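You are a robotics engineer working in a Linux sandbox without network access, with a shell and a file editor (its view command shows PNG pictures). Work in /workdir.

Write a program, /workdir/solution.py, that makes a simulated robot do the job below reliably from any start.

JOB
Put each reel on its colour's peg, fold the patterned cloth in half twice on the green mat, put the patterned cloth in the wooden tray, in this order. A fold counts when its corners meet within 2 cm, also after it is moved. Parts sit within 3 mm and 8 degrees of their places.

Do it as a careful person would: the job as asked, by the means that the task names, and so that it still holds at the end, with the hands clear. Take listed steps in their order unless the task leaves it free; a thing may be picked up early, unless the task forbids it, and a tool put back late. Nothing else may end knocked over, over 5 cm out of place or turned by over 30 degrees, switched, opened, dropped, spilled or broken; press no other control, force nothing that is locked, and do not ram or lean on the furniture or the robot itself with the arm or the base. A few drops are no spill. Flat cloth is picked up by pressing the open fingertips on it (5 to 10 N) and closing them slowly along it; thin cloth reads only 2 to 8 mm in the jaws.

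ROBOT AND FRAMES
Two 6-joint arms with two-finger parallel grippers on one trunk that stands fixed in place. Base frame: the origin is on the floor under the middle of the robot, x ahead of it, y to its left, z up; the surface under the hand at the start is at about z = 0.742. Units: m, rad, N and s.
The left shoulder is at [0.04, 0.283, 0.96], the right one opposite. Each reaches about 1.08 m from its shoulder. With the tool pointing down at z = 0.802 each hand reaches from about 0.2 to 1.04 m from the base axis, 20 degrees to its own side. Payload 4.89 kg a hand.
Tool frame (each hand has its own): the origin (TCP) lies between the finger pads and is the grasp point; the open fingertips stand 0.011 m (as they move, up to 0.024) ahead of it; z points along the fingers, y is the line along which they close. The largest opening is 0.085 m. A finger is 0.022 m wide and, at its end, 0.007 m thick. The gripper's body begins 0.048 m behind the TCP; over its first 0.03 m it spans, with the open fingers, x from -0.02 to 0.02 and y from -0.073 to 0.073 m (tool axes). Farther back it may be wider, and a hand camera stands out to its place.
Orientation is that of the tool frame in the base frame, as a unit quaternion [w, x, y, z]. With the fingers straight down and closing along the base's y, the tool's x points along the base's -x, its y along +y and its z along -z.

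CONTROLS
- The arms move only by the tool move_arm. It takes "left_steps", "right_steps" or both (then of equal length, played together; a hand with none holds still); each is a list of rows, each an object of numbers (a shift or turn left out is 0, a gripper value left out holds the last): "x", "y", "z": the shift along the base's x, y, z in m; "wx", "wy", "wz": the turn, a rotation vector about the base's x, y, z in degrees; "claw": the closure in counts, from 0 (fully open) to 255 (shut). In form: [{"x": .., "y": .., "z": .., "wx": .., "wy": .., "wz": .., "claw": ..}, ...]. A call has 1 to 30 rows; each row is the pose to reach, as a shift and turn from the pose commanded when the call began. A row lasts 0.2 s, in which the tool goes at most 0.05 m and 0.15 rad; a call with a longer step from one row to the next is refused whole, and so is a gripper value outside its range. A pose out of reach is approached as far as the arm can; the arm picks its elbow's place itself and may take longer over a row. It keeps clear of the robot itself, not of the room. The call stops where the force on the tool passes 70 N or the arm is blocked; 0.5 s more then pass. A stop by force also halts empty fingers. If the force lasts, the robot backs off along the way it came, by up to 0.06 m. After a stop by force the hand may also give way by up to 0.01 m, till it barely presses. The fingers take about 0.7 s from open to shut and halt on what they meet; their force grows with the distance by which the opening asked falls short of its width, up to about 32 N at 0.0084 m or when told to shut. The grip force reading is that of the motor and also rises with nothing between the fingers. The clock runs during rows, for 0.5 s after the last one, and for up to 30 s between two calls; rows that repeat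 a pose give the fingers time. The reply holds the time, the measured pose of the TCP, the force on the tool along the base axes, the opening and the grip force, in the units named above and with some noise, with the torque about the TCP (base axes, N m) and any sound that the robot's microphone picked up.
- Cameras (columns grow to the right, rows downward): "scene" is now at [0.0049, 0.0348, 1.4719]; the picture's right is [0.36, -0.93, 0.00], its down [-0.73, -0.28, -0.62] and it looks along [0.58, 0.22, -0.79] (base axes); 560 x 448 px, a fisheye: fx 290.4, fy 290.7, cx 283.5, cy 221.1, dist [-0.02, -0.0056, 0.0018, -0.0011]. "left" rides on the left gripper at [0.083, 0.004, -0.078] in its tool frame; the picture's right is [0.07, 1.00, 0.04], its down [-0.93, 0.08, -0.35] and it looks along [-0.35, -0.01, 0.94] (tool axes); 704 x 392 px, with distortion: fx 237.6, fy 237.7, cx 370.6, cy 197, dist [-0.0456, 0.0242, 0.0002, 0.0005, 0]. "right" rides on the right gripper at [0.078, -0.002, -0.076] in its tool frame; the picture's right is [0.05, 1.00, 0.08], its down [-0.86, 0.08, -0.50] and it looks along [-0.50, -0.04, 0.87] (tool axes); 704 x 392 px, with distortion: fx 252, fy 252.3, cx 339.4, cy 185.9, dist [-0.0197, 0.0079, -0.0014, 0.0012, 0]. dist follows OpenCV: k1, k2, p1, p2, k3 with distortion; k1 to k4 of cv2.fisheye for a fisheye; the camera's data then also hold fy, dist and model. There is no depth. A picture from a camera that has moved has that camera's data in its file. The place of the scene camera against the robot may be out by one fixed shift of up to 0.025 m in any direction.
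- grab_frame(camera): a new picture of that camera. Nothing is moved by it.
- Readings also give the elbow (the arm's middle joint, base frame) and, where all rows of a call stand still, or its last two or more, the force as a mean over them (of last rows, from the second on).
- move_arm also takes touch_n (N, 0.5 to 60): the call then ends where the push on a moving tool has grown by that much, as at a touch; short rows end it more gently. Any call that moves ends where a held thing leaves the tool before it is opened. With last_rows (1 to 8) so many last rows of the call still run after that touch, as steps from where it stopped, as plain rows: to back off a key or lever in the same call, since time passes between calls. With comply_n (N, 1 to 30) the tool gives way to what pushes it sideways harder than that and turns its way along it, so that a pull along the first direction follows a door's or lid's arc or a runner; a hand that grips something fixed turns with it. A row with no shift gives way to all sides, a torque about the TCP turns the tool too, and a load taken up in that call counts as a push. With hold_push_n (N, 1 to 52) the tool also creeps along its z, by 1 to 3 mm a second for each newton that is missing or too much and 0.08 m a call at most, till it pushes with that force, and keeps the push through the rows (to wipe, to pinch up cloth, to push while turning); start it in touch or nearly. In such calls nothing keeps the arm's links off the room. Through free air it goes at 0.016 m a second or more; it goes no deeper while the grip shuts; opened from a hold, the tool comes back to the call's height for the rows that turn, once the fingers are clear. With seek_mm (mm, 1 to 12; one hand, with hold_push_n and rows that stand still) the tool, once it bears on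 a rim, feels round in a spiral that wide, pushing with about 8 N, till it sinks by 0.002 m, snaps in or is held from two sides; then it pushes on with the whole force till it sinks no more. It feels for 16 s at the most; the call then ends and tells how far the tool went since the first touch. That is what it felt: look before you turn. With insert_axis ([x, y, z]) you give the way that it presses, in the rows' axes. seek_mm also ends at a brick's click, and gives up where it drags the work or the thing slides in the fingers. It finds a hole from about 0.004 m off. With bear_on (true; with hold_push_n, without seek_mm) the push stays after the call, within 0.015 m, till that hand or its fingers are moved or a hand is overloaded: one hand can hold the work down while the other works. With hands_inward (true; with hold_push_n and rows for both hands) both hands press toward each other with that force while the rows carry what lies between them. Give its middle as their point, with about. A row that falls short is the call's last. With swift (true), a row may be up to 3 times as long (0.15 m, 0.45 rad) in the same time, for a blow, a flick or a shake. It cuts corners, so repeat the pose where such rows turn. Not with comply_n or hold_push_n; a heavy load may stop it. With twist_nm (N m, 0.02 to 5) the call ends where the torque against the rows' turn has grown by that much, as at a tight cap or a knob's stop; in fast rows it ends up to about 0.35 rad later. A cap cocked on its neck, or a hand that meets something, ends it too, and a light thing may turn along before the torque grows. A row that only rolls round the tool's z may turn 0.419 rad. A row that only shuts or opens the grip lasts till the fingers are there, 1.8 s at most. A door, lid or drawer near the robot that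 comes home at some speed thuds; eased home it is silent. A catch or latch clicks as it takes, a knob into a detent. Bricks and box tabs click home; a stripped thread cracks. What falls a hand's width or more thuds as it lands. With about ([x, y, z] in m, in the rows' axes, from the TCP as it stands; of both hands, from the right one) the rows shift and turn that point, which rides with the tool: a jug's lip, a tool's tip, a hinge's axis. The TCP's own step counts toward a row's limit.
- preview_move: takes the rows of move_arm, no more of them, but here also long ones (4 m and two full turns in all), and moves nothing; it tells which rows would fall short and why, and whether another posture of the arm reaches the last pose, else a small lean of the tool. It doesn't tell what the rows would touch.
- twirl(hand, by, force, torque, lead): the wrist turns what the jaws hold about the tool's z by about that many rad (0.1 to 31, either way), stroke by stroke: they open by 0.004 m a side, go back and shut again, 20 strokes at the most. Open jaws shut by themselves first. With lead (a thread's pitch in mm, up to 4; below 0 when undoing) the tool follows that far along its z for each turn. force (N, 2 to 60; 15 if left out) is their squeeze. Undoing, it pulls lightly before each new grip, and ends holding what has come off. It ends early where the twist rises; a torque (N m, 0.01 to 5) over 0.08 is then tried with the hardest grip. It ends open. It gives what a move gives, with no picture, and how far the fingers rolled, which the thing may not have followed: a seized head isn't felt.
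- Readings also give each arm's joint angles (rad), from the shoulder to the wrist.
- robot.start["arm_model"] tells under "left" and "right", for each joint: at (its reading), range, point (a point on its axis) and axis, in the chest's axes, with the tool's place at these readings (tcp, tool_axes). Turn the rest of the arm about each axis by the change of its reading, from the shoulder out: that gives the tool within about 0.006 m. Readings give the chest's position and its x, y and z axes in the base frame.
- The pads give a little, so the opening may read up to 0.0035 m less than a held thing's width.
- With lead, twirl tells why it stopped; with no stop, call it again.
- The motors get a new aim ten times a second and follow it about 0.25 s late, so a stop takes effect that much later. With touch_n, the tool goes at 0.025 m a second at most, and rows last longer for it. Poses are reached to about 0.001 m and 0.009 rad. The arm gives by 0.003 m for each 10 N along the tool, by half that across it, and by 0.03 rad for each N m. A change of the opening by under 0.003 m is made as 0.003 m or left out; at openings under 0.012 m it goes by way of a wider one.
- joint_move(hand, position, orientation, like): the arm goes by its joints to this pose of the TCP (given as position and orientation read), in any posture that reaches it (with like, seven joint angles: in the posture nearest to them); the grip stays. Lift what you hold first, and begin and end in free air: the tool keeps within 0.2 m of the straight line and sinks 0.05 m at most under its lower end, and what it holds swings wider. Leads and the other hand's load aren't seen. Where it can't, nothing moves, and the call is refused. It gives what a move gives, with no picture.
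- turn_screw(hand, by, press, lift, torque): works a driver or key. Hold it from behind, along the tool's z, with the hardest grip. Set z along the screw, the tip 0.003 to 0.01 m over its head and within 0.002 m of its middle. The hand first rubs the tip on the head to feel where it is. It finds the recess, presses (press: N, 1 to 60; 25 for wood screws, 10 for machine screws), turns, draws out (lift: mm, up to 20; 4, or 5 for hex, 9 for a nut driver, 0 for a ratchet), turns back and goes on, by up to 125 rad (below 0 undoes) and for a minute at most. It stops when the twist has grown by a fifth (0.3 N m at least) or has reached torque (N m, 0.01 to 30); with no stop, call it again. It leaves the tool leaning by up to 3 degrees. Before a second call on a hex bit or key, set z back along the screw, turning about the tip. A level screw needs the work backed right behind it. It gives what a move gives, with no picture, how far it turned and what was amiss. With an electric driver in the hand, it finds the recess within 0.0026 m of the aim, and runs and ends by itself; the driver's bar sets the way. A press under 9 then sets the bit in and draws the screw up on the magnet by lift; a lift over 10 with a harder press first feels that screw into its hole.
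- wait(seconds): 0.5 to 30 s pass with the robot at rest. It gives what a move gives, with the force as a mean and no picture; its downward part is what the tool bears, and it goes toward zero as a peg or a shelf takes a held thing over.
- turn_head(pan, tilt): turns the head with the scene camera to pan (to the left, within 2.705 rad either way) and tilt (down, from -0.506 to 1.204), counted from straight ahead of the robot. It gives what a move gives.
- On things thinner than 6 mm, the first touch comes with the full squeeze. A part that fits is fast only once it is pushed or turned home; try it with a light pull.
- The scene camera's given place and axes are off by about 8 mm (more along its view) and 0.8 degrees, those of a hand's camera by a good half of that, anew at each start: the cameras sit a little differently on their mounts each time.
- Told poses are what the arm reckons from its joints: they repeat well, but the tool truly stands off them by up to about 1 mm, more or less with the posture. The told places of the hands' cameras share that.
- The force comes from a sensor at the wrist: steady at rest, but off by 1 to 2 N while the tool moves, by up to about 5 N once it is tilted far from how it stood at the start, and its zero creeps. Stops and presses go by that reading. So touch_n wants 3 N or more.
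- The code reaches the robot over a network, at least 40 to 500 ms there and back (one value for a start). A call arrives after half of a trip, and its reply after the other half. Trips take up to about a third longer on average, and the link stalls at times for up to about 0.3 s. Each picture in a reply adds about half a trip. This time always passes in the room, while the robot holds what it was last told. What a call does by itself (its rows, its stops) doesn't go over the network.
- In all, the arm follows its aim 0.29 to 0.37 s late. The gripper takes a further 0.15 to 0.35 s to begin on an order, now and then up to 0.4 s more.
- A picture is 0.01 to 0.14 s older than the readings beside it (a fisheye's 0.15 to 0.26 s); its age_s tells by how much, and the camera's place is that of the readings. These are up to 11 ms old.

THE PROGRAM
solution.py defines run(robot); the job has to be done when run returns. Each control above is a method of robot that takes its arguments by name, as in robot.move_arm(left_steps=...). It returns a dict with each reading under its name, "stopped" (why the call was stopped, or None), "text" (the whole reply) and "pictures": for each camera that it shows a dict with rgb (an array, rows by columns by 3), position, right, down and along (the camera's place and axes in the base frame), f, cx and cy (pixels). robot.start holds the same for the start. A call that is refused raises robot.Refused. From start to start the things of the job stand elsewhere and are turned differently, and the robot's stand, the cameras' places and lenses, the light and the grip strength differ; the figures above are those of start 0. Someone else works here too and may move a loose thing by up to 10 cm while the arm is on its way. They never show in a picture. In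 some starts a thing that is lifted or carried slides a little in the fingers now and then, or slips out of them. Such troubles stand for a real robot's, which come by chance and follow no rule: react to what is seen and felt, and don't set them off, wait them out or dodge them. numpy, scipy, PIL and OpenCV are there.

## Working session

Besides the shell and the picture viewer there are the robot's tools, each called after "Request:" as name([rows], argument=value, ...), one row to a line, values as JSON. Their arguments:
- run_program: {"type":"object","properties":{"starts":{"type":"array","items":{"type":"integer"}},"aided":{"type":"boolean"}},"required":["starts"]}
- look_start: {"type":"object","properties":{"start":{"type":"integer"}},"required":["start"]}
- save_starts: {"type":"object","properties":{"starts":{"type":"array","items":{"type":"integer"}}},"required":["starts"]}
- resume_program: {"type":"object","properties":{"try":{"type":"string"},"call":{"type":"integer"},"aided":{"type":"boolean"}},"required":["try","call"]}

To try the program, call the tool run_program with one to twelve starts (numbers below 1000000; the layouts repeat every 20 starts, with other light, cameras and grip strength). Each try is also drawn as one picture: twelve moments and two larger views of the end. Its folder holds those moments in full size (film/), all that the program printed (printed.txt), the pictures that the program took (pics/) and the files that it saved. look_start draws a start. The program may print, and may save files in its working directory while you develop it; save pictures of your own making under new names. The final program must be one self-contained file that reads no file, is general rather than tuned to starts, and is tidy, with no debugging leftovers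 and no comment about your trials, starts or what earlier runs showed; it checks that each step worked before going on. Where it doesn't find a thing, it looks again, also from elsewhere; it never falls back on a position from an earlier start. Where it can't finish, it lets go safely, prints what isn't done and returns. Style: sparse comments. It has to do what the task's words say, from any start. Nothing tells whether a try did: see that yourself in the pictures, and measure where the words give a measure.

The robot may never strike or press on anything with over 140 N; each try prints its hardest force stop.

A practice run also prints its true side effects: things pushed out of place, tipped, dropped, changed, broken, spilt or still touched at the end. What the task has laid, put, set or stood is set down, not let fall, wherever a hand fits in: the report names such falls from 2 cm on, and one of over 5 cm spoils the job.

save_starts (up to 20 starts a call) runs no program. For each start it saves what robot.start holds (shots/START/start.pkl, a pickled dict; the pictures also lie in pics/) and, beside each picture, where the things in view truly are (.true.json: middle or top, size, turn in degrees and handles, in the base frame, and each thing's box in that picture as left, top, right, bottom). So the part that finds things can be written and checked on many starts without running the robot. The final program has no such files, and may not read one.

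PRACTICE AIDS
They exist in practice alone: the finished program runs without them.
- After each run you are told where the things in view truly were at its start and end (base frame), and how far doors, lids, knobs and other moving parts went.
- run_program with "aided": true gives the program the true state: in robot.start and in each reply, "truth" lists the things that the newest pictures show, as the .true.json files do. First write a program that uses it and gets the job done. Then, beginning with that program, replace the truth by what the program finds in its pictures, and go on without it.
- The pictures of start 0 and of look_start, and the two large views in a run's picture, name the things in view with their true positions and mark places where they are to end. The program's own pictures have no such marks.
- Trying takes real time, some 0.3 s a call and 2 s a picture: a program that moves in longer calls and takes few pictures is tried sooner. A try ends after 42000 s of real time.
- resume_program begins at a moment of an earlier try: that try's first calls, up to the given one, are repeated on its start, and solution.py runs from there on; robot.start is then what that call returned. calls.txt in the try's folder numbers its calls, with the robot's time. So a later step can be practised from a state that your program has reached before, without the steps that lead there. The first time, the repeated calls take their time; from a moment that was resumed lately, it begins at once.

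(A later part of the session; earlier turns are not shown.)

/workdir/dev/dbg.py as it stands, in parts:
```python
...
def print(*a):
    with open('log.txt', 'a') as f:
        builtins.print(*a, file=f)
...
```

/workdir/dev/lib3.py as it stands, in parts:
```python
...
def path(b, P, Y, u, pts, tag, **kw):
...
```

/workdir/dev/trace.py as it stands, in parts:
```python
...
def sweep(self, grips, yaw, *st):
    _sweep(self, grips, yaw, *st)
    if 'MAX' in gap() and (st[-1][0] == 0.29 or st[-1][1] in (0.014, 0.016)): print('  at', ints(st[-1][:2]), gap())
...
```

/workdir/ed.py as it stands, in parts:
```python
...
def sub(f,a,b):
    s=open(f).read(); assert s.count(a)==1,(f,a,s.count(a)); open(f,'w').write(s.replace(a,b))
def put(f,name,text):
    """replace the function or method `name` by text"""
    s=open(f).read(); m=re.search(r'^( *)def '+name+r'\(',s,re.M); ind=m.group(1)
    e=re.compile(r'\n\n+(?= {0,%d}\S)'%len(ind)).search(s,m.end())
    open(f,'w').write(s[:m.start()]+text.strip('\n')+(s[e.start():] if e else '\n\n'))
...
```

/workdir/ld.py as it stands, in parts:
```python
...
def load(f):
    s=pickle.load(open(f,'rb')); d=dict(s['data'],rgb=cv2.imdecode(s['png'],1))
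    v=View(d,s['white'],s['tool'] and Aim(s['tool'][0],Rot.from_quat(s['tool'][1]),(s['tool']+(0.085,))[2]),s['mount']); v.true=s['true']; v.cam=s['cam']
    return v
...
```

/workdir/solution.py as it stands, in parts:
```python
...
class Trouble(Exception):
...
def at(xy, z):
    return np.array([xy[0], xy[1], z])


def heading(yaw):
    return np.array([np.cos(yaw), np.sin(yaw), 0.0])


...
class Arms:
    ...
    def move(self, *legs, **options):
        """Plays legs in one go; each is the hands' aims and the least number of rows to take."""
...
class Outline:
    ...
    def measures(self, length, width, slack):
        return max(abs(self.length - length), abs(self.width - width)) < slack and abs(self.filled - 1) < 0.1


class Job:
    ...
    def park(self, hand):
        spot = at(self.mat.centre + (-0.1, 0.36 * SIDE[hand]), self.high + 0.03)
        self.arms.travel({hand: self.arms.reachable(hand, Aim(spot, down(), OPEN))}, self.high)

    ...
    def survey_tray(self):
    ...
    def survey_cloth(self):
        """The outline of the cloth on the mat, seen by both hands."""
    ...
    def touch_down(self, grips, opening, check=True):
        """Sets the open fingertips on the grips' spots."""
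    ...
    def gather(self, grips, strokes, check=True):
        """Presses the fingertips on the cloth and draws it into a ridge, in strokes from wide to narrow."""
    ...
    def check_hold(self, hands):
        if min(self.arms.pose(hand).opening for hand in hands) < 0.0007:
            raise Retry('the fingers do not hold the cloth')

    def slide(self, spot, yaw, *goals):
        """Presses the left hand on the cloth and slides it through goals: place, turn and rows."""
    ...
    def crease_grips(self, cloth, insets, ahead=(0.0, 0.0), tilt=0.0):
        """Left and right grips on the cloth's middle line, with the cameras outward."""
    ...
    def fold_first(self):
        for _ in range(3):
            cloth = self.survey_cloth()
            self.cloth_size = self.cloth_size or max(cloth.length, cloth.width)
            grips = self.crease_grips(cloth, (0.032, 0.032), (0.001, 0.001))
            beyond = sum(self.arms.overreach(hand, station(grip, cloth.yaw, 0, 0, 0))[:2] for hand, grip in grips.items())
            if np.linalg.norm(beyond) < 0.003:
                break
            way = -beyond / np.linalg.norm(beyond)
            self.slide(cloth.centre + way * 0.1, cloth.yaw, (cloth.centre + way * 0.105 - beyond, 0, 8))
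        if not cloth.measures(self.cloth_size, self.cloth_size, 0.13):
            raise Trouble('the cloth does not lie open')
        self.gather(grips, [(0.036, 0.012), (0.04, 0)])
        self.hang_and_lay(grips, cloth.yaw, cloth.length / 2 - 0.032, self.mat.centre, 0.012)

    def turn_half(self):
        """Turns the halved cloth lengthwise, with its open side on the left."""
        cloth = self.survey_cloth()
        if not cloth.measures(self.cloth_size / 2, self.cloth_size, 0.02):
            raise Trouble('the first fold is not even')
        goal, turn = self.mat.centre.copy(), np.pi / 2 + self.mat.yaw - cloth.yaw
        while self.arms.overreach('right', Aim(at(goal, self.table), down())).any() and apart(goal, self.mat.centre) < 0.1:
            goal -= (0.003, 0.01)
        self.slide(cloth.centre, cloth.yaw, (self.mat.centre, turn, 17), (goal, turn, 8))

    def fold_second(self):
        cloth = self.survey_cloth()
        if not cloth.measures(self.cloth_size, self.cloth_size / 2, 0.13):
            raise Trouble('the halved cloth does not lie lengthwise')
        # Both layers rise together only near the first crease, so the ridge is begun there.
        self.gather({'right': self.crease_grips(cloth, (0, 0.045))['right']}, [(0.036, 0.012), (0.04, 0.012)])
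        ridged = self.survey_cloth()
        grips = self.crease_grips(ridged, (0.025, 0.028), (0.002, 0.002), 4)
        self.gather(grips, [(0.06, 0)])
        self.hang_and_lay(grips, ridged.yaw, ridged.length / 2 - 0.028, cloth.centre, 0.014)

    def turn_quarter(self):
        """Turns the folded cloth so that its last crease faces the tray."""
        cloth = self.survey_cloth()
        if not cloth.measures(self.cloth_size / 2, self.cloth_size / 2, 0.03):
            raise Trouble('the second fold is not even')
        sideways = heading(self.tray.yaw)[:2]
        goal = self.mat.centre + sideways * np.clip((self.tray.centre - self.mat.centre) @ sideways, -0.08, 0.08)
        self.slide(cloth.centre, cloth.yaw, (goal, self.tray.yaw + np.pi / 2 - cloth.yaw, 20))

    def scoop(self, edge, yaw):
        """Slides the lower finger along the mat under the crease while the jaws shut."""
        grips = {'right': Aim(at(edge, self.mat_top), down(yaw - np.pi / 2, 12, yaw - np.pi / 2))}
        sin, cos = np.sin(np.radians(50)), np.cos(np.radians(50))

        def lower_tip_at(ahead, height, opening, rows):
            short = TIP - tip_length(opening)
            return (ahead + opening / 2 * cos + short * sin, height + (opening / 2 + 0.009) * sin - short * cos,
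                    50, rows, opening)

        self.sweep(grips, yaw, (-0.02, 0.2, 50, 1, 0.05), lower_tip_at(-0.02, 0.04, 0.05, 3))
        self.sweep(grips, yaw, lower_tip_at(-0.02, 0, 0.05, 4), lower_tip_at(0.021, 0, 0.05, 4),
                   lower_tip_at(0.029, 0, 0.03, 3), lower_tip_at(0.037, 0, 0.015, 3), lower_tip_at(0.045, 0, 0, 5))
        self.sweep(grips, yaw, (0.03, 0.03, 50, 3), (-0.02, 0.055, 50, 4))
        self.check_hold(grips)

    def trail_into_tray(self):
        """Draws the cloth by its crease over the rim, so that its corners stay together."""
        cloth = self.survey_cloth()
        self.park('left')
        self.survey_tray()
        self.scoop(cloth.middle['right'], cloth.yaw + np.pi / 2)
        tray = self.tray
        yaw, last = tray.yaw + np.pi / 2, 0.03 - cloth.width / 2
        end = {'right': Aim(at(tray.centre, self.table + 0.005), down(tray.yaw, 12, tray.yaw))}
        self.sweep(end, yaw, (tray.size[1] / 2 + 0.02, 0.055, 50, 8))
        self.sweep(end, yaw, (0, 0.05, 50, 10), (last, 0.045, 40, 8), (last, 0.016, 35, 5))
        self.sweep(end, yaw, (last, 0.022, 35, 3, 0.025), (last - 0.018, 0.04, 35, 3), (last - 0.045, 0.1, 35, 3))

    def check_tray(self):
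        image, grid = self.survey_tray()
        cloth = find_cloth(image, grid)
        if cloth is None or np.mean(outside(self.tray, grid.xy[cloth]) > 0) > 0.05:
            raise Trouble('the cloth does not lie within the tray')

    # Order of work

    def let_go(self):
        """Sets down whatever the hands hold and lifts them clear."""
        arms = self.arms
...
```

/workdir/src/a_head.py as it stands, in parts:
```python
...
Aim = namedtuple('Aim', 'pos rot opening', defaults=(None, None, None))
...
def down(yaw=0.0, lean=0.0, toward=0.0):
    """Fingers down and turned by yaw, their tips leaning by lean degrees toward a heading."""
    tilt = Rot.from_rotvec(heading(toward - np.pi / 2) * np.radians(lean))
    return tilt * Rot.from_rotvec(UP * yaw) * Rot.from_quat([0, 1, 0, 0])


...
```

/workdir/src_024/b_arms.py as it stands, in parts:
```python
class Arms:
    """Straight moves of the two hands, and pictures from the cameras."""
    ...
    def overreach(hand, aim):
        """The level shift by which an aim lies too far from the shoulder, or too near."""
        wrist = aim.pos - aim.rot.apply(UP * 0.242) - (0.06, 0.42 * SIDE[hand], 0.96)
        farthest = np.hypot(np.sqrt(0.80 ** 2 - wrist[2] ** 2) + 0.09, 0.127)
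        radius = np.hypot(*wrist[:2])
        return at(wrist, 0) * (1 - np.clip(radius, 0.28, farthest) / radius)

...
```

```bash
cd /workdir && cat dev/res.py dev/g2.py dev/dbg.py dev/trace.py dev/f4.py ed.py logs.sh t9.py; ls; ls tries | tail -30
```

```text
def resumed(robot):
    spy = Spy(robot)
    robot.start['pictures'] = {c: spy.grab_frame(camera=c)['pictures'][c] for c in ('left', 'right', 'scene')}
    job = Job(spy); m = TRUE['green mat']; t = TRUE['wooden tray']
    box = lambda x, key: Box(np.array(x[key][:2]), (np.radians(x['yaw']) + np.pi / 4) % (np.pi / 2) - np.pi / 4, np.array(x['size'][:2]))
    job.mat, job.tray = box(m, 'top'), box(t, 'centre'); job.mat_top = m['top'][2]; job.table = job.mat_top - 0.002
    return job
def watch(job, spot):
    """left camera low beside a spot, looking along +x"""
    job.arms.travel({'left': Aim(at(spot + (-0.17, 0.12), job.table + 0.07), down(1.2, 55, 0))}, job.table + 0.2)
def watch(job, spot):
    job.arms.travel({'left': Aim(at(spot + (-0.19, 0.11), job.table + 0.07), down(-1.57, 55, 0))}, job.table + 0.2)
def straddle(job, edge, yaw, bite=0.045, push=3, cam=None):
    arms = job.arms; wide = bite + 0.012; rot = down(yaw - np.pi / 2)
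    inner = at(edge, job.mat_top) + heading(yaw) * bite
    job.touch_down({'right': Aim(inner - heading(yaw) * wide / 2, rot)}, wide, False)
    if cam: arms.look(cam)
    start = arms.aim['right'].pos
    legs = [({'right': Aim(start + heading(yaw) * (wide - o) / 2, None, o)}, 1) for o in [wide] * 2 + list(np.linspace(wide, 0.012, 9)[1:]) + [0] * 5]
    arms.move(*legs, hold_push_n=push)
    if cam: arms.look(cam)
    print('pinch', ops(job), gap())
    grips = {'right': Aim(inner, rot)}
    job.sweep(grips, yaw, (0, 0.025, 20, 3), (-0.04, 0.055, 50, 5)); 
    if cam: arms.look(cam)
    print('up', ops(job), gap())
    return grips
def low_scoop(job, edge, yaw, lean):
    arms = job.arms
    grips = {'right': Aim(at(edge, job.mat_top), down(yaw - np.pi / 2))}
    sin, cos = np.sin(np.radians(lean)), np.cos(np.radians(lean))
    def tip(ahead, height, opening, rows):
        short = TIP - tip_length(opening)
        return (ahead + opening / 2 * cos + short * sin, height + (opening / 2 + 0.009) * sin - short * cos, lean, rows, opening)
    job.sweep(grips, yaw, (-0.02, 0.2, lean, 1, 0.05), tip(-0.02, 0.01, 0.05, 3))
    z = arms.aim['right'].pos[2]; arms.go('right', arms.aim['right'].pos - UP * 0.02, touch_n=3); h = arms.pose('right').pos[2] - z + 0.01
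    print('touch', mm(h), arms.reading['right_wrist_force'])
    for st in (tip(-0.02, h, 0.05, 1), tip(0.021, h, 0.05, 4)):
        job.sweep(grips, yaw, st); arms.look('right'); print(arms.reading['right_wrist_force'], ints(TRUE['patterned cloth']['own_corners'][1]))
    job.sweep(grips, yaw, tip(-0.02, 0.02, 0.05, 3))
def trail(job, cloth, inset=0.04):
    tray, arms = job.tray, job.arms
    yaw, last = tray.yaw + np.pi / 2, inset - cloth.width / 2
    end = {'right': Aim(at(tray.centre, job.table + 0.005), down(tray.yaw, 12, tray.yaw))}
    job.sweep(end, yaw, (tray.size[1] / 2 + 0.02, 0.055, 50, 8)); arms.look('right')
    job.sweep(end, yaw, (0, 0.05, 50, 10), (last, 0.045, 40, 8), (last, 0.016, 35, 5)); arms.look('right'); print(gap())
    job.sweep(end, yaw, (last, 0.022, 35, 3, 0.025), (last - 0.018, 0.04, 35, 3), (last - 0.045, 0.1, 35, 3))
    job.look_from('right', tray.centre + (0.03, 0), 0.15, down()); print(gap())

def run(robot):
    job = resumed(robot); arms = job.arms
    cloth = job.survey_cloth(); job.park('left')
    low_scoop(job, cloth.middle['right'], cloth.yaw + np.pi / 2, 38)
    cloth = job.survey_cloth(); job.park('left')
    straddle(job, cloth.middle['right'], cloth.yaw + np.pi / 2, 0.057, 8, cam='right'); trail(job, cloth, 0.05)


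import builtins, pickle, time
def print(*a):
    with open('log.txt', 'a') as f:
        builtins.print(*a, file=f)
TRUE = {}
def note(r):
    t = r.get('truth') or []
    if isinstance(t, dict): t = t.get('things', t)
    TRUE.update({x['name']: x for x in t})
def mm(a): return np.round(np.array(a) * 1000, 1).tolist()
SHOTS = []
class Spy:
    def __init__(s, robot):
        s.r = robot; note(robot.start)
    def __getattr__(s, k):
        f = getattr(s.r, k)
        if k not in ('move_arm', 'grab_frame', 'wait'): return f
        def g(**kw):
            r = f(**kw); note(r)
            if r['stopped'] and 'as much as was asked' not in r['stopped']: print('   STOP', r.get('t'), r['stopped'][:110])
            if 'out of reach' in r['text']: print('   REACH', [l[:260] for l in r['text'].split('\n') if 'out of reach' in l], r['left_joint angles'], r['right_joint angles'])
            return r
        return g
_look = Arms.look
def look(self, camera):
    v = _look(self, camera)
    SHOTS.append(dict(cam=camera, data={k: x for k, x in v.data.items() if k != 'rgb'}, white=self.white[camera], mount=self.mount.get(camera),
                      tool=v.tool and (v.tool.pos, v.tool.rot.as_quat(), v.tool.opening), true=dict(TRUE), png=cv2.imencode('.png', np.asarray(v.data['rgb'], np.uint8))[1]))
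    pickle.dump(SHOTS[-1], open('shot%03d.pkl' % len(SHOTS), 'wb'))
    return v
Arms.look = look

LAY = [[0.6133, 0.2043], [0.6976, 0.362], [0.6082, 0.0954], [0.5853, 0.188], [0.6611, 0.2605], [0.6413, 0.0881], [0.554, 0.0851], [0.5373, 0.1594], [0.5519, 0.0979], [0.6381, 0.1058], [0.5245, 0.197], [0.5601, 0.0233], [0.5527, 0.0938], [0.5989, 0.1041], [0.5558, 0.0738], [0.6462, 0.0249], [0.6768, 0.3335], [0.6024, 0.0502], [0.5235, 0.2016], [0.5595, 0.0319]]
def layout(robot):
    return int(np.argmin(np.linalg.norm(np.array(LAY) - robot.start['left_position'][:2], axis=1)))
def ints(a): return ','.join(str(int(round(x * 1000))) for x in a)
def gap():
    if not TRUE: return ''
    c = TRUE['patterned cloth']; C = np.array(c['own_corners']); m = 1000 * max(np.linalg.norm(p - q) for p in C for q in C)
    if m > 450: return 'flat'
    if m > 250: return 'f1 %s %s' % (ints((C[0] - C[3])[:2]), ints((C[1] - C[2])[:2]))
    top = 1000 * (c['top_z'] - TRUE['green mat']['top'][2])
    return '[%s] MAX %d top %d' % (' '.join(ints((C[k] - C[1])[:2 + (top > 100)]) for k in (0, 3, 2)), m, top)
def after(name, say):
    f = getattr(Job, name)
    def g(self, *a, **k):
        r = f(self, *a, **k)
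        try: print(name[-6:], say(self, r, *a))
        except KeyError as e: print(name, 'no', e)
        return r
    setattr(Job, name, g)
ops = lambda s: '%.1f/%.1f' % tuple(1000 * s.arms.pose(h).opening for h in HANDS)
after('thread_on', lambda s, r, home: '%s %s' % (r, ints(s.arms.pose('right').pos - home)))
after('survey_cloth', lambda s, r, *a: '%s %.2f %s' % (ints(np.linalg.norm(r.corners - np.roll(r.corners, 1, 0), axis=1)), r.filled, gap()))
after('gather', lambda s, r, *a: ops(s))
after('scoop', lambda s, r, *a: ops(s))
_sweep = Job.sweep
def sweep(self, grips, yaw, *st):
    _sweep(self, grips, yaw, *st)
    if 'MAX' in gap() and (st[-1][0] == 0.29 or st[-1][1] in (0.014, 0.016)): print('  at', ints(st[-1][:2]), gap())
Job.sweep = sweep
after('likeness', lambda s, r, *a: '%.2f' % r)
after('let_go', lambda s, r, *a: '')
after('survey_reels', lambda s, r, *a: ''.join(c[0] for c in r))
_thread = Job.thread_on
def thread_on(self, home):
    go = self.arms.go
    def spy(*a, **k):
        r = go(*a, **k)
        if 'touch_n' in k and self.arms.pose('right').pos[2] > home[2] + 0.008: print('t', ints(self.arms.pose('right').pos - home), self.arms.reading['right_wrist_force'])
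        return r
    self.arms.go = spy
    try: return _thread(self, home)
    finally: del self.arms.go
Job.thread_on = thread_on
Job.sweep = _sweep

def run(robot):
    job = Job(Spy(robot))
    try:
        job.work(); print('END', gap())
    except Exception:
        import traceback; print([l.strip()[:90] for l in traceback.format_exc().split('\n') if l.strip()[:1] not in '~^F'][-5:])
import re
def sub(f,a,b):
    s=open(f).read(); assert s.count(a)==1,(f,a,s.count(a)); open(f,'w').write(s.replace(a,b))
def put(f,name,text):
    """replace the function or method `name` by text"""
    s=open(f).read(); m=re.search(r'^( *)def '+name+r'\(',s,re.M); ind=m.group(1)
    e=re.compile(r'\n\n+(?= {0,%d}\S)'%len(ind)).search(s,m.end())
    open(f,'w').write(s[:m.start()]+text.strip('\n')+(s[e.start():] if e else '\n\n'))
J='src/e_job.py'; S='src/d_see.py'; A='src/b_arms.py'; V='src/c_view.py'; Hd='src/a_head.py'
n=${2:-$(ls runs | tail -1 | cut -d_ -f1)}
for d in $(ls -dv runs/${n}_*); do echo -n "== ${d#runs/}: "; cat $d/log.txt | eval ${1:-cat} | tr '\n' '|' | sed -E 's/_cloth //g; s/gather 8[45][^|]*\|//g; s/keness/~/g; s/ead_on True/on/g; s/_reels/R/g; s/gather/g/g'; echo; done
from ld import *
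V=[v for v in shots(dirs()[0]) if sys.argv[1] in (v.cam,'all')][-int(sys.argv[2]):]
x0,x1,y0,y1=map(int,sys.argv[3:7]) if len(sys.argv)>3 else (100,600,0,392)
save([cv2.resize(np.clip(v.data['rgb'][y0:y1,x0:x1]*1.3,0,255).astype(np.uint8),None,fx=500/(x1-x0),fy=500/(x1-x0)) for v in V],3)
__pycache__
crop.py
dev
ed.py
ld.py
logs.sh
mont.py
pics
runs
shots
show.py
side.py
solution.py
src
src_024
start0
t1.py
t2.py
t3.py
t4.py
t5.py
t6.py
t7.py
t8.py
t9.pyls: cannot access 'tries': No such file or directory
```

```bash
cd /workdir && cat ld.py t5.py t8.py; ls shots | head -30; cat > /tmp/lay.py <<'E'
import json,glob,numpy as np,sys
sys.path.insert(0,'.')
exec(''.join(open(f).read() for f in sorted(glob.glob('src/*.py'))))
for k in range(20):
    T={}
    for f in glob.glob(f'shots/{k}/**/*.true.json',recursive=True):
        t=json.load(open(f)); t=t.get('things',t) if isinstance(t,dict) else t
        T.update({x['name']:x for x in t})
    if 'wooden tray' not in T or 'green mat' not in T: print(k,list(T)); continue
    m,t=T['green mat'],T['wooden tray']
    c=np.array(m['top'])
    print(k,np.round(m['top'][:2],2),np.round(m['size'][:2],2),round(m['yaw']),np.round(t['centre'][:2],2),np.round(t['size'][:2],2),round(t['yaw']), 'R',np.round(Arms.overreach('right',Aim(c,down()))[:2],3),'L',np.round(Arms.overreach('left',Aim(c-(0,0.1,0),down()))[:2],3))
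E
python3 /tmp/lay.py
```

```text
import pickle,glob,sys
exec(''.join(open(f).read() for f in sorted(glob.glob('src/*.py'))))
from PIL import Image
def load(f):
    s=pickle.load(open(f,'rb')); d=dict(s['data'],rgb=cv2.imdecode(s['png'],1))
    v=View(d,s['white'],s['tool'] and Aim(s['tool'][0],Rot.from_quat(s['tool'][1]),(s['tool']+(0.085,))[2]),s['mount']); v.true=s['true']; v.cam=s['cam']
    return v
def shots(d): return [load(f) for f in sorted(glob.glob(d+'/shot*.pkl'))]
def dirs(n=None):
    n=n or sorted(glob.glob('runs/*'))[-1][5:8]
    return sorted(glob.glob(f'runs/{n}_*'),key=lambda d:int(d.split('start')[1].split('_')[0]))
def top(im): return np.ascontiguousarray(np.clip(im*210,0,255).astype(np.uint8).transpose(1,0,2)[::-1,::-1])
def mm(a): return np.round(np.array(a) * 1000, 1).tolist()
def save(ims,cols):
    ims=ims+[ims[0]*0]*(-len(ims)%cols)
    Image.fromarray(np.vstack([np.hstack(ims[i:i+cols]) for i in range(0,len(ims),cols)])).save('/tmp/m.png')
from ld import *
rows=[[],[],[]]
D=[d for d in dirs(sys.argv[1]) if len(sys.argv)<3 or d.split('start')[1] in sys.argv[2:]]
for d in D:
    V=shots(d); P=[V[k:k+2] for k in range(10,len(V)-1) if (V[k].cam,V[k+1].cam)==('left','right')]
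    z=V[10].tool.pos[2]-0.3 if 0 else P[0][0].tool.pos[2]-0.3
    got=[np.zeros((200,200,3),np.uint8)]*3
    for p in P:
        c=(p[0].tool.pos+p[1].tool.pos)/2; g=Grid(c,0.36,0.0015); o=find_outline(mosaic(p,g,z+0.005),g)
        if o is None: continue
        if o.length>0.25 and o.width<0.25: got[0]=top(mosaic(p,Grid(o.centre,0.18,0.0018),z+0.005))
        elif max(o.length,o.width)<0.25 and not got[1].any(): got[1]=top(mosaic(p,Grid(o.centre,0.12,0.0012),z+0.005))
    v=V[-1]
    if v.tool:
        g=Grid(v.tool.pos,0.3,0.002); m=find_cloth(v.sample(g.points(z+0.01))[0],g)
        if m is not None: got[2]=top(v.sample(Grid(g.xy[m].mean(0),0.15,0.0015).points(z+0.01))[0])
    for r,i in zip(rows,got): r.append(cv2.resize(i,(200,200)))
    cv2.putText(rows[0][-1],d.split('start')[1],(2,14),0,0.5,(255,255,0))
save(sum(rows,[]),len(D))
from ld import *
import json
def pics(d):
    out=[]
    F=sorted(glob.glob(d+'/pics/*.png')); W={}
    for f in F:
        cam=f[:-4].split('_')[-1]
        try: j=json.load(open(f[:-4]+'.json'))
        except Exception: continue
        j['rgb']=np.array(Image.open(f).convert('RGB')); W.setdefault(cam,white_of(j))
        v=View(j,W[cam]); v.cam=cam; v.f=f; out.append(v)
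    return out
if __name__=='__main__':
    ims=[]
    for s in sys.argv[2:]:
        V=pics(f'runs/{sys.argv[1]}_start{s}'); P=[V[k:k+2] for k in range(14,len(V)-1) if (V[k].cam,V[k+1].cam)==('left','right') and abs(V[k].eye[2]-V[k+1].eye[2])<0.03 and V[k].eye[2]>1.05]
        row=[]
        for p in P[2:8]:
            c=(p[0].eye+p[1].eye)/2; g=Grid(c,0.36,0.0015); o=find_outline(mosaic(p,g,0.745),g)
            row.append(top(p[1].sample(Grid(o.centre,0.19,0.0015).points(0.745))[0]))
        ims+=row+[row[0]*0]*(6-len(row))
    save(ims,6)
0
1
10
11
111
12
13
131
14
15
151
16
17
18
19
2
3
31
4
5
51
6
7
71
8
9
91
0 [0.66 0.16] [0.46 0.46] 87 [ 0.73 -0.23] [0.27 0.27] -92 R [0. 0.] L [ 0. -0.]
1 [0.62 0.28] [0.46 0.46] 95 [ 0.76 -0.09] [0.27 0.27] -77 R [0. 0.] L [ 0. -0.]
2 [0.72 0.04] [0.46 0.46] 85 [ 0.75 -0.36] [0.26 0.26] -94 R [0. 0.] L [ 0. -0.]
3 [0.76 0.14] [0.46 0.46] 92 [ 0.86 -0.25] [0.25 0.25] -99 R [0.004 0.003] L [ 0. -0.]
4 [0.71 0.19] [0.46 0.46] 87 [ 0.77 -0.22] [0.24 0.24] -100 R [0. 0.] L [ 0. -0.]
5 [0.81 0.08] [0.46 0.46] 84 [ 0.87 -0.33] [0.24 0.24] -85 R [0.006 0.004] L [ 0. -0.]
6 [0.74 0.14] [0.46 0.46] 90 [ 0.82 -0.25] [0.24 0.24] -95 R [0. 0.] L [ 0. -0.]
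7 [0.76 0.2 ] [0.46 0.46] 90 [ 0.8  -0.19] [0.27 0.27] -86 R [0.029 0.026] L [ 0. -0.]
8 [0.68 0.07] [0.46 0.46] 93 [ 0.79 -0.32] [0.26 0.26] -81 R [0. 0.] L [ 0. -0.]
9 [0.81 0.02] [0.46 0.46] 84 [ 0.87 -0.35] [0.26 0.26] -91 R [0. 0.] L [ 0. -0.]
10 ['blue thread reel', 'yellow thread reel', 'red thread reel', 'patterned cloth', 'green mat', 'order tray', 'reel holder']
11 [0.66 0.05] [0.46 0.46] 85 [ 0.7  -0.33] [0.27 0.27] -99 R [0. 0.] L [ 0. -0.]
12 [0.73 0.12] [0.46 0.46] 85 [ 0.79 -0.28] [0.26 0.26] -102 R [0. 0.] L [ 0. -0.]
13 [0.68 0.09] [0.46 0.46] 85 [ 0.69 -0.3 ] [0.27 0.27] -97 R [0. 0.] L [ 0. -0.]
14 ['blue thread reel', 'yellow thread reel', 'red thread reel', 'patterned cloth', 'green mat', 'order tray', 'reel holder']
15 [0.69 0.03] [0.46 0.46] 86 [ 0.8  -0.36] [0.25 0.25] -108 R [0. 0.] L [ 0. -0.]
16 [0.76 0.24] [0.46 0.46] 95 [ 0.86 -0.15] [0.25 0.25] -81 R [0.046 0.043] L [ 0. -0.]
17 [0.72 0.08] [0.46 0.46] 90 [ 0.81 -0.32] [0.27 0.27] -94 R [0. 0.] L [ 0. -0.]
18 ['blue thread reel', 'yellow thread reel', 'red thread reel', 'patterned cloth', 'green mat', 'order tray', 'reel holder']
19 [0.82 0.04] [0.46 0.46] 87 [ 0.88 -0.34] [0.24 0.24] -98 R [0. 0.] L [ 0. -0.]
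```

```bash
cd /workdir && cp -r src src_028 && cat > /tmp/e.py <<'E'
from ed import *
put(J,'turn_half','''
    def nearer(self, spot, margin):
        """A place by a spot on the mat where the right hand reaches a margin farther left."""
        for step in range(11):
            place = spot - np.multiply((0.003, 0.01), step)
            if not self.arms.overreach('right', Aim(at(place + (0, margin), self.table), down())).any():
                break
        return place

    def turn_half(self):
        """Turns the halved cloth lengthwise, with its open side on the left."""
        cloth = self.survey_cloth()
        if not cloth.measures(self.cloth_size / 2, self.cloth_size, 0.02):
            raise Trouble('the first fold is not even')
        middle, turn = self.mat.centre, np.pi / 2 + self.mat.yaw - cloth.yaw
        self.slide(cloth.centre, cloth.yaw, (middle, turn, 17), (self.nearer(middle, 0), turn, 8))
''')
sub(J,'''[(0.036, 0.012), (0.04, 0.012)])
        ridged''','''[(0.036, 0.012), (0.04, 0.012)])
        self.gather({'right': self.crease_grips(cloth, (0, 0.11))['right']}, [(0.045, 0.012)], check=False)
        ridged''')
sub(J,'''(goal, self.tray.yaw + np.pi / 2 - cloth.yaw, 20))''','''(self.nearer(goal, 0.03), self.tray.yaw + np.pi / 2 - cloth.yaw, 20))''')
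sub(J,'''        self.sweep(grips, yaw, (0.03, 0.03, 50, 3), (-0.02, 0.055, 50, 4))
        self.check_hold(grips)
''','''        self.sweep(grips, yaw, (0.03, 0.03, 50, 3), (-0.02, 0.055, 50, 4))

    def pinch(self, edge, yaw):
        """Pins the cloth with one finger and sweeps the crease up against it with the other."""
        bite, wide = 0.057, 0.069
        pin = Aim(at(edge, self.mat_top) + heading(yaw) * bite, down(yaw - np.pi / 2))
        self.touch_down({'right': Aim(pin.pos - heading(yaw) * wide / 2, pin.rot)}, wide)
        start = self.arms.aim['right'].pos
        openings = [wide, *np.linspace(wide, 0.012, 9)] + [0] * 5
        self.arms.move(*[({'right': Aim(start + heading(yaw) * (wide - opening) / 2, opening=opening)}, 1)
                         for opening in openings], hold_push_n=8)
        self.sweep({'right': pin}, yaw, (0, 0.025, 20, 3), (-0.04, 0.055, 50, 5))

    def take_crease(self):
        """Takes the cloth by its crease and gives the way from the fingertips to its middle."""
        for take, inset in [(self.scoop, 0.03)] + [(self.pinch, 0.05)] * 3:
            cloth = self.survey_cloth()
            self.park('left')
            self.survey_tray()
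            with suppress(Retry):
                take(cloth.middle['right'], cloth.yaw + np.pi / 2)
                self.check_hold(['right'])
                return cloth.width / 2 - inset
            self.let_go()
        raise Trouble('the fingers do not get hold of the folded cloth')
''')
sub(J,'''        cloth = self.survey_cloth()
        self.park('left')
        self.survey_tray()
        self.scoop(cloth.middle['right'], cloth.yaw + np.pi / 2)
        tray = self.tray
        yaw, last = tray.yaw + np.pi / 2, 0.03 - cloth.width / 2
''','''        last = -self.take_crease()
        tray = self.tray
        yaw = tray.yaw + np.pi / 2
''')
E
PYTHONPATH=. python3 /tmp/e.py && sed -i "s/^after('scoop'.*/after('scoop', lambda s, r, *a: ops(s)); after('pinch', lambda s, r, *a: ops(s))/" dev/trace.py && cat src/*.py dev/dbg.py dev/trace.py dev/f4.py > solution.py && python3 -c "import solution"
```

```text
(no output)
```

Request:
run_program(starts=[1007,1011,1016], aided=true)

```text
start 1007: the program ran to its end; ended at 359 s after 219 calls; force stops 0; side effects: none; picture: runs/039_start1007/film.png
truly, at the start (base frame, m): blue thread reel middle [0.631, -0.308, 0.76], turned 126.0 degrees; yellow thread reel middle [0.63, -0.049, 0.76], turned 78.0 degrees; red thread reel middle [0.637, -0.209, 0.76], turned -101.0 degrees; patterned cloth middle [0.782, 0.22, 0.741], its own corners [[0.969, 0.049, 0.741], [0.956, 0.405, 0.741], [0.596, 0.393, 0.741], [0.61, 0.034, 0.741]], 100% lying open; green mat top [0.759, 0.205, 0.74], turned 90.0 degrees; order tray top [0.805, -0.187, 0.743], turned -86.0 degrees; wooden tray middle [0.805, -0.187, 0.753], turned -86.0 degrees; reel holder middle [0.56, -0.179, 0.76], turned -80.0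 degrees
truly, at the end (base frame, m): blue thread reel middle [0.551, -0.121, 0.772], turned 84.0 degrees; yellow thread reel middle [0.56, -0.178, 0.772], turned 36.0 degrees; red thread reel middle [0.571, -0.238, 0.772], turned -143.0 degrees; patterned cloth middle [0.802, -0.18, 0.746], its own corners [[0.714, -0.098, 0.745], [0.719, -0.105, 0.743], [0.718, -0.096, 0.744], [0.711, -0.107, 0.744]], 22% lying open; green mat top [0.759, 0.205, 0.74], turned 90.0 degrees; order tray top [0.805, -0.187, 0.743], turned -86.0 degrees; wooden tray middle [0.805, -0.187, 0.753], turned -86.0 degrees; teal t-shirt middle [0.749, 0.669, 0.764], its own corners (two of the hem, then the upper outer ends) [[0.766, 0.661, 0.74], [0.732, 0.719, 0.74], [0.711, 0.756, 0.744], [0.814, 0.596, 0.739]], the middle of its top edge [0.748, 0.784, 0.74], 24% lying open; spray bottle middle [1.122, -0.193, 0.873], turned -164.0 degrees; reel holder middle [0.561, -0.179, 0.76], turned -80.0 degrees

start 1011: the program ran to its end; ended at 436 s after 219 calls; force stops 0; side effects: none; picture: runs/039_start1011/film.png
truly, at the start (base frame, m): blue thread reel middle [0.537, -0.279, 0.761], turned 87.0 degrees; yellow thread reel middle [0.49, -0.426, 0.761], turned 171.0 degrees; red thread reel middle [0.517, -0.359, 0.761], turned -63.0 degrees; patterned cloth middle [0.656, 0.022, 0.743], its own corners [[0.828, -0.165, 0.742], [0.845, 0.191, 0.742], [0.485, 0.209, 0.742], [0.469, -0.15, 0.742]], 100% lying open; green mat top [0.664, 0.051, 0.742], turned 85.0 degrees; order tray top [0.7, -0.332, 0.745], turned -99.0 degrees; reel holder middle [0.437, -0.323, 0.761], turned -95.0 degrees; wooden tray middle [0.7, -0.332, 0.756], turned -99.0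 degrees
truly, at the end (base frame, m): blue thread reel middle [0.442, -0.265, 0.773], turned 141.0 degrees; yellow thread reel middle [0.436, -0.322, 0.773], turned -153.0 degrees; red thread reel middle [0.431, -0.38, 0.773], turned -14.0 degrees; patterned cloth middle [0.704, -0.32, 0.748], its own corners [[0.63, -0.224, 0.746], [0.646, -0.223, 0.745], [0.649, -0.217, 0.746], [0.636, -0.225, 0.746]], 24% lying open; green mat top [0.664, 0.051, 0.742], turned 85.0 degrees; order tray top [0.7, -0.332, 0.745], turned -99.0 degrees; wooden tray middle [0.7, -0.332, 0.756], turned -99.0 degrees; teal t-shirt middle [0.693, 0.515, 0.766], its own corners (two of the hem, then the upper outer ends) [[0.71, 0.505, 0.741], [0.681, 0.566, 0.741], [0.663, 0.604, 0.745], [0.752, 0.436, 0.741]], the middle of its top edge [0.702, 0.629, 0.741], 24% lying open; glue bottle middle [1.014, -0.38, 0.827], turned 54.0 degrees; reel holder middle [0.437, -0.323, 0.761], turned -95.0 degrees

start 1016: the program ran to its end; ended at 444 s after 239 calls; force stops 0; side effects: none; picture: runs/039_start1016/film.png
truly, at the start (base frame, m): blue thread reel middle [0.678, -0.112, 0.76], turned -13.0 degrees; yellow thread reel middle [0.694, -0.024, 0.76], turned -53.0 degrees; red thread reel middle [0.661, -0.283, 0.76], turned 4.0 degrees; patterned cloth middle [0.76, 0.255, 0.741], its own corners [[0.955, 0.092, 0.741], [0.925, 0.448, 0.741], [0.566, 0.419, 0.741], [0.596, 0.061, 0.741]], 100% lying open; green mat top [0.762, 0.237, 0.741], turned 95.0 degrees; order tray top [0.858, -0.146, 0.744], turned -81.0 degrees; reel holder middle [0.606, -0.164, 0.76], turned -70.0 degrees; wooden tray middle [0.858, -0.146, 0.754], turned -81.0 degrees
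truly, at the end (base frame, m): blue thread reel middle [0.586, -0.107, 0.773], turned -42.0 degrees; yellow thread reel middle [0.606, -0.164, 0.773], turned -65.0 degrees; red thread reel middle [0.627, -0.22, 0.773], turned -13.0 degrees; patterned cloth middle [0.86, -0.151, 0.75], its own corners [[0.77, -0.082, 0.745], [0.788, -0.065, 0.744], [0.774, -0.076, 0.744], [0.775, -0.087, 0.745]], 18% lying open; green mat top [0.762, 0.237, 0.741], turned 95.0 degrees; order tray top [0.858, -0.146, 0.744], turned -81.0 degrees; wooden tray middle [0.858, -0.146, 0.754], turned -81.0 degrees; teal t-shirt middle [0.709, 0.698, 0.764], its own corners (two of the hem, then the upper outer ends) [[0.727, 0.692, 0.74], [0.688, 0.747, 0.74], [0.663, 0.781, 0.744], [0.781, 0.631, 0.739]], the middle of its top edge [0.698, 0.812, 0.74], 24% lying open; spray bottle middle [0.911, 0.675, 0.873], turned 131.0 degrees; reel holder middle [0.606, -0.164, 0.76], turned -70.0 degrees
```

```bash
cd /workdir && bash logs.sh; python3 t5.py 039
```

```text
== 039_start1007: R ryb|on 0,0,1|R yb|on 0,0,1|R b|on 0,0,1|R |357,358,360,358 0.99 flat|~ 0.98|g 1.6/1.6|362,180,354,172 0.97 f1 -1,-1 -2,-1|~ 0.94|173,359,185,352 0.97 f1 1,-1 1,-3|~ 0.95|173,292,179,298 0.97 f1 1,0 0,-3|~ 0.95|g 2.1/2.3|173,168,180,158 0.95 [2,7 -1,7 9,-1] MAX 12 top 18|~ 0.92|156,173,165,180 0.95 [-7,1 -7,-2 0,9] MAX 13 top 19|scoop 85.3/2.1|END [-5,7 -8,-2 -1,9] MAX 13 top 19|
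== 039_start1011: R ryb|on 0,0,0|R rb|on 0,0,0|R b|on 0,0,1|R |356,358,359,357 1.01 flat|~ 0.94|g 1.7/1.7|361,178,354,176 0.97 f1 4,0 2,-1|~ 0.95|170,356,179,358 0.96 f1 1,4 1,2|~ 0.94|172,289,175,306 0.96 f1 1,4 0,0|~ 0.97|g 2.1/2.1|189,163,174,168 0.95 [-2,14 -3,8 5,-3] MAX 18 top 16|~ 0.94|159,188,164,175 0.94 [-14,-3 -8,-3 3,6] MAX 19 top 16|scoop 85.3/1.7|END [-16,-1 -10,-2 3,6] MAX 20 top 18|
== 039_start1016: R ryb|on 0,0,2|R ry|on 0,0,2|R y|on 0,0,4|R |357,360,360,356 0.99 flat|~ 0.97|g 2.0/1.6|362,179,357,176 0.97 f1 6,4 -5,3|~ 0.95|179,361,178,354 0.97 f1 -4,6 -3,-5|~ 0.98|186,337,176,291 0.94 f1 7,4 -6,-8|~ 0.93|g 2.0/2.7|177,176,182,128 0.94 [-10,12 -15,8 -7,10] MAX 17 top 12|~ 0.92|130,182,174,177 0.94 [-12,-11 -8,-16 -9,-8] MAX 17 top 11|scoop 85.3/0.0|let_go |126,182,178,178 0.95 [-13,-9 -9,-15 -10,-6] MAX 17 top 12|~ 0.98|pinch 85.3/2.7|END [-18,-17 -13,-22 -14,-11] MAX 25 top 36|
```

View /tmp/m.png

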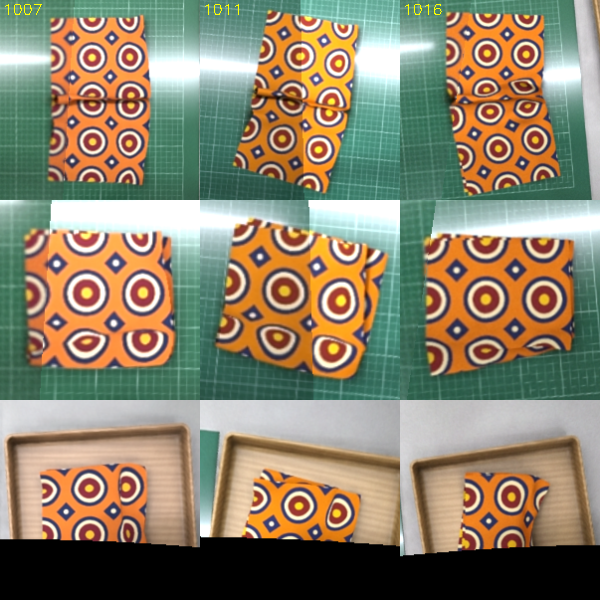

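```bash
cd /workdir && for n in 020 021 022 023 024; do echo "## $n"; bash logs.sh "grep -E 'f1|MAX'" $n 2>/dev/null | cut -c1-330; done; diff <(sed -n '/def fold_second/,/def turn_quarter/p' src_024/e_job.py) <(sed -n '/def fold_second/,/def turn_quarter/p' src/e_job.py)
```

```text
## 020
== 020_start51: 
## 021
== 021_start0: 
== 021_start1: 
== 021_start3: 
== 021_start5: 
== 021_start8: 
== 021_start10: 
== 021_start11: 
== 021_start13: 
== 021_start14: 
== 021_start16: 
== 021_start17: 
== 021_start18: 
## 022
== 022_start0: survey260 ([357.6, 357.5], np.float64(0.99), 'f1 [359, 31] [359, 28] f2 [30, -355] [30, -358] max 508 top 7')|survey297 ([178.3, 358.2], np.float64(0.97), 'f1 [4, 0] [5, -1] f2 [34, -358] [35, -359] max 361 top 12')|survey326 ([357.1, 175.5], np.float64(0.97), 'f1 [1, 4] [2, 4] f2 [359, -23] [360, -23] max 361 top
== 022_start1: survey190 ([358.6, 357.5], np.float64(0.98), 'f1 [352, 75] [353, 73] f2 [74, -349] [75, -351] max 508 top 7')|
== 022_start8: survey397 ([357.2, 358.2], np.float64(0.99), 'f1 [360, 9] [360, 7] f2 [8, -357] [8, -359] max 507 top 6')|survey435 ([178.1, 358.8], np.float64(0.98), 'f1 [6, 2] [-1, 2] f2 [12, -360] [5, -360] max 362 top 10')|
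== 022_start13: survey316 ([357.4, 357.9], np.float64(0.99), 'f1 [360, 21] [359, 17] f2 [19, -355] [18, -359] max 507 top 7')|survey353 ([178.6, 358.8], np.float64(0.97), 'f1 [10, 2] [5, 1] f2 [20, -359] [15, -360] max 361 top 13')|survey382 ([356.9, 176.2], np.float64(0.97), 'f1 [-1, 9] [0, 5] f2 [357, -37] [358, -41] max 360 t
== 022_start14: survey172 ([358.4, 357.9], np.float64(0.99), 'f1 [360, 13] [360, 10] f2 [11, -357] [11, -360] max 508 top 7')|survey213 ([178.5, 358.8], np.float64(0.98), 'f1 [5, 1] [2, 1] f2 [11, -360] [8, -360] max 361 top 13')|
== 022_start18: survey222 ([358.1, 358.8], np.float64(0.99), 'f1 [360, 8] [360, 6] f2 [7, -357] [7, -359] max 507 top 7')|survey242 ([357.6, 360.8], np.float64(0.99), 'f1 [360, 11] [360, 11] f2 [11, -359] [11, -359] max 508 top 4')|survey292 ([178.6, 360.5], np.float64(0.98), 'f1 [3, -3] [7, -2] f2 [10, -360] [14, -359] max 362 
## 023
== 023_start20: 361,179,357,175 0.97 f1 -4,1 -8,1|172,358,184,355 0.98 f1 -2,-3 -1,-8|176,342,178,301 0.96 f1 1,-4 -3,-9|g 1.9/1.9 f1 1,-3 2,-6|  at 290,190 [33,9,16 24,6,8 19,3,-2] MAX 37 top 212|  at 0,14 [3,11 6,7 8,3] MAX 11 top 32|182,173,174,171 0.95 [1,11 4,8 8,3] MAX 11 top 25|155,178,176,178 0.96 [-11,-2 -8,2 -4,7] MAX 
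== 023_start21: 
== 023_start22: 359,178,358,176 0.97 f1 -2,2 -6,1|174,358,183,356 0.97 f1 -2,-1 -2,-6|178,344,178,299 0.96 f1 1,-2 -3,-7|g 1.6/1.9 f1 3,-3 -1,-7|  at 290,190 [43,-3,10 47,-62,-23 -1,-19,-16] MAX 81 top 217|  at 0,14 [3,10 20,-47 15,-19] MAX 59 top 38|183,202,177,169 0.91 [-1,12 18,-45 14,-19] MAX 60 top 34|159,189,206,179 0.92 [
== 023_start23: 360,172,353,175 0.97 f1 2,1 -4,1|171,357,179,355 0.97 f1 -2,2 -1,-4|170,357,186,310 0.95 f1 0,2 0,-4|g 1.5/1.9 f1 -2,4 1,-4|  at 290,194 [27,10,12 8,-4,0 8,-3,-6] MAX 31 top 207|  at 0,14 [-4,10 4,-1 8,-3] MAX 17 top 27|176,184,175,142 0.95 [-5,9 4,0 8,-2] MAX 17 top 21|141,176,183,177 0.93 [-11,-2 0,4 3,8] MAX 1
== 023_start24: 363,178,357,177 0.97 f1 -3,-2 -1,-1|177,359,181,356 0.97 f1 1,-4 2,-1|182,338,177,300 0.96 f1 2,-4 1,0|g 2.0/2.0 f1 4,-5 1,-2|  at 290,184 [23,0,9 23,1,9 7,1,0] MAX 24 top 203|  at 0,14 [0,3 -1,5 3,1] MAX 5 top 31|180,172,175,156 0.95 [1,3 -1,5 3,1] MAX 5 top 24|155,175,171,179 0.95 [-2,1 -4,-1 0,3] MAX 5 top 24|
== 023_start25: 362,175,353,176 0.98 f1 -6,-2 -3,-2|177,358,178,356 0.97 f1 1,-6 1,-3|183,355,177,302 0.95 f1 2,-7 2,-3|g 1.6/2.0 f1 2,-2 2,-2|  at 290,191 [22,5,13 22,-2,4 18,2,2] MAX 26 top 210|  at 0,14 [2,9 5,5 2,4] MAX 9 top 30|172,176,178,157 0.94 [-1,9 2,5 2,4] MAX 9 top 18|150,171,175,181 0.95 [-9,-3 -6,2 -4,2] MAX 9 top
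== 023_start27: 360,179,355,175 0.98 f1 3,1 -5,1|176,358,181,357 0.97 f1 -1,2 -1,-6|178,341,181,303 0.96 f1 -1,2 -2,-6|g 2.1/2.4 f1 -2,4 -4,-9|  at 290,185 [38,8,11 29,-1,3 14,3,2] MAX 40 top 213|  at 0,14 [-3,9 3,3 0,5] MAX 9 top 38|179,168,175,172 0.96 [-3,8 2,2 1,5] MAX 8 top 19|165,176,168,179 0.95 [-8,-6 -3,1 -5,0] MAX 10 t
== 023_start29: 360,177,357,176 0.97 f1 -1,1 -6,1|176,356,182,355 0.97 f1 -1,-1 -2,-7|175,332,183,302 0.96 f1 1,-2 -3,-7|g 2.0/2.0 f1 0,2 -5,-8|  at 290,188 [54,-6,4 53,-11,-1 36,2,0] MAX 54 top 213|  at 0,14 [13,-2 15,-6 7,1] MAX 16 top 35|172,175,181,170 0.95 [10,-1 13,-5 7,1] MAX 13 top 35|
== 023_start34: 363,177,355,175 0.98 f1 2,1 -5,1|
== 023_start36: 360,180,356,175 0.97 f1 2,1 -2,1|177,357,178,356 0.97 f1 -1,2 0,-3|
== 023_start38: 362,178,354,175 0.98 f1 -4,0 -4,-1|180,358,175,355 0.97 f1 1,-4 1,-4|187,353,174,306 0.96 f1 1,-4 1,-4|g 2.0/2.0 f1 2,-3 0,-6|  at 290,192 [29,10,13 27,10,12 25,2,-1] MAX 33 top 212|  at 0,14 [4,9 -1,14 9,2] MAX 15 top 30|175,183,180,161 0.96 [2,9 -1,14 9,2] MAX 15 top 19|160,177,181,178 0.95 [-9,0 -13,-5 -4,8] M
== 023_start39: 361,179,358,175 0.97 f1 -7,-1 -6,-1|177,358,182,355 0.97 f1 1,-6 1,-6|184,336,179,300 0.96 f1 1,-6 0,-7|g 1.9/2.6 f1 1,-5 1,-8|  at 290,183 [25,9,9 21,12,6 10,6,-4] MAX 28 top 204|  at 0,14 [1,9 1,13 8,2] MAX 13 top 32|188,180,175,155 0.95 [-2,11 0,13 8,2] MAX 13 top 17|
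## 024
== 024_start41: 361,180,355,174 0.97 f1 4,0 3,0|174,358,174,358 0.97 f1 1,4 1,3|171,295,179,303 0.96 f1 1,4 1,2|185,179,173,155 0.95 [0,11 3,5 10,-5] MAX 18 top 20|156,184,174,181 0.94 [-11,-2 -5,2 3,11] MAX 19 top 20|END [-12,0 -6,2 2,10] MAX 17 top 24|
== 024_start42: 358,179,357,173 0.97 f1 -1,1 -5,0|173,358,182,354 0.97 f1 -1,0 -1,-5|181,339,179,300 0.95 f1 0,-1 -1,-5|184,168,175,166 0.95 [-1,10 1,7 4,3] MAX 10 top 21|164,183,167,175 0.95 [-10,-3 -8,-1 -4,3] MAX 10 top 20|END [-8,-1 -7,-1 -5,1] MAX 8 top 25|
== 024_start46: 361,174,355,174 0.97 f1 2,1 -3,0|177,359,176,353 0.97 f1 -1,3 -1,-2|171,358,191,302 0.94 f1 1,3 0,-2|176,182,175,151 0.96 [4,7 6,1 3,2] MAX 8 top 21|148,173,178,178 0.94 [-7,4 0,6 -2,4] MAX 8 top 21|END [-4,4 0,4 -2,2] MAX 5 top 23|
== 024_start48: 363,176,355,177 0.98 f1 -2,-3 2,-3|175,357,177,357 0.97 f1 3,-2 2,3|172,292,176,303 0.97 f1 3,-1 4,2|175,174,177,162 0.96 [8,-1 7,-1 11,-1] MAX 11 top 20|158,170,174,180 0.95 [0,8 1,6 1,11] MAX 11 top 20|END [0,8 1,6 0,10] MAX 12 top 21|
== 024_start49: 361,178,356,176 0.98 f1 3,-1 3,-2|174,359,178,357 0.97 f1 1,2 2,2|173,297,178,301 0.96 f1 2,2 2,2|177,166,178,163 0.95 [7,-1 6,-5 7,-4] MAX 8 top 12|156,176,166,178 0.95 [0,6 5,6 3,7] MAX 7 top 13|END [3,9 5,7 3,7] MAX 9 top 18|
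== 024_start50: 363,180,356,175 0.97 f1 -2,-2 0,-2|179,360,177,356 0.97 f1 2,-2 2,0|179,291,172,306 0.97 f1 3,-3 1,-1|188,167,178,161 0.95 [-3,11 -7,12 5,1] MAX 16 top 15|162,186,166,176 0.95 [-12,-2 -14,-5 0,5] MAX 17 top 16|END [-10,-1 -16,-10 -4,2] MAX 18 top 17|
== 024_start52: 361,176,357,178 0.97 f1 3,1 -2,1|177,357,179,355 0.97 f1 -1,3 -1,-2|175,294,180,304 0.97 f1 0,2 0,-3|184,164,174,165 0.96 [5,7 7,2 7,-1] MAX 8 top 20|162,180,163,177 0.94 [-6,6 -1,8 2,8] MAX 8 top 20|END [-7,6 -2,8 2,7] MAX 9 top 19|
== 024_start54: 359,180,355,171 0.98 f1 1,0 -3,0|172,357,183,355 0.97 f1 0,0 0,-4|173,327,181,306 0.97 f1 1,1 -1,-4|181,175,175,160 0.96 [6,7 3,7 5,3] MAX 9 top 14|161,180,170,176 0.95 [-8,4 -7,1 -3,4] MAX 9 top 14|END [-6,10 -6,4 -4,4] MAX 11 top 19|
== 024_start55: 362,177,354,172 0.98 f1 0,-2 1,-2|175,357,182,359 0.97 f1 1,0 2,-1|173,325,181,306 0.97 f1 2,0 1,0|173,176,180,150 0.95 [12,-2 11,-3 15,-9] MAX 17 top 30|148,172,175,179 0.94 [5,11 5,10 12,13] MAX 17 top 30|END [9,14 5,7 9,12] MAX 16 top 24|
== 024_start56: 
== 024_start57: 361,179,355,174 0.98 f1 -1,-1 -2,-1|175,359,181,356 0.97 f1 1,-1 1,-2|175,296,179,296 0.96 f1 1,-2 4,-1|180,171,177,161 0.95 [8,4 7,3 10,0] MAX 10 top 16|155,178,166,175 0.94 [-4,7 -4,6 -1,9] MAX 9 top 16|END [-2,12 -4,8 -2,9] MAX 12 top 25|
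== 024_start59: 360,179,356,175 0.97 f1 3,-1 1,-1|173,359,179,357 0.97 f1 1,3 1,1|171,336,184,305 0.96 f1 3,1 2,0|176,177,178,150 0.95 [1,1 -1,-1 7,-5] MAX 8 top 13|146,177,177,177 0.95 [-1,1 1,-1 6,7] MAX 9 top 13|END [0,0 -2,-6 1,4] MAX 10 top 17|
7,8c7
<         if self.var[0]:
<             self.gather({'right': self.crease_grips(cloth, (0, self.var[0]))['right']}, [(0.045, 0.012)], check=False)
---
>         self.gather({'right': self.crease_grips(cloth, (0, 0.11))['right']}, [(0.045, 0.012)], check=False)
10,12c9,11
<         grips = self.crease_grips(ridged, (0.025, 0.028), (0, 0.001), 4)
<         self.gather(grips, [(self.var[1], 0)])
<         self.hang_and_lay(grips, ridged.yaw, (ridged.length - self.var[1]) / 2 + 0.002, cloth.centre, 0.014)
---
>         grips = self.crease_grips(ridged, (0.025, 0.028), (0.002, 0.002), 4)
>         self.gather(grips, [(0.06, 0)])
>         self.hang_and_lay(grips, ridged.yaw, ridged.length / 2 - 0.028, cloth.centre, 0.014)
```

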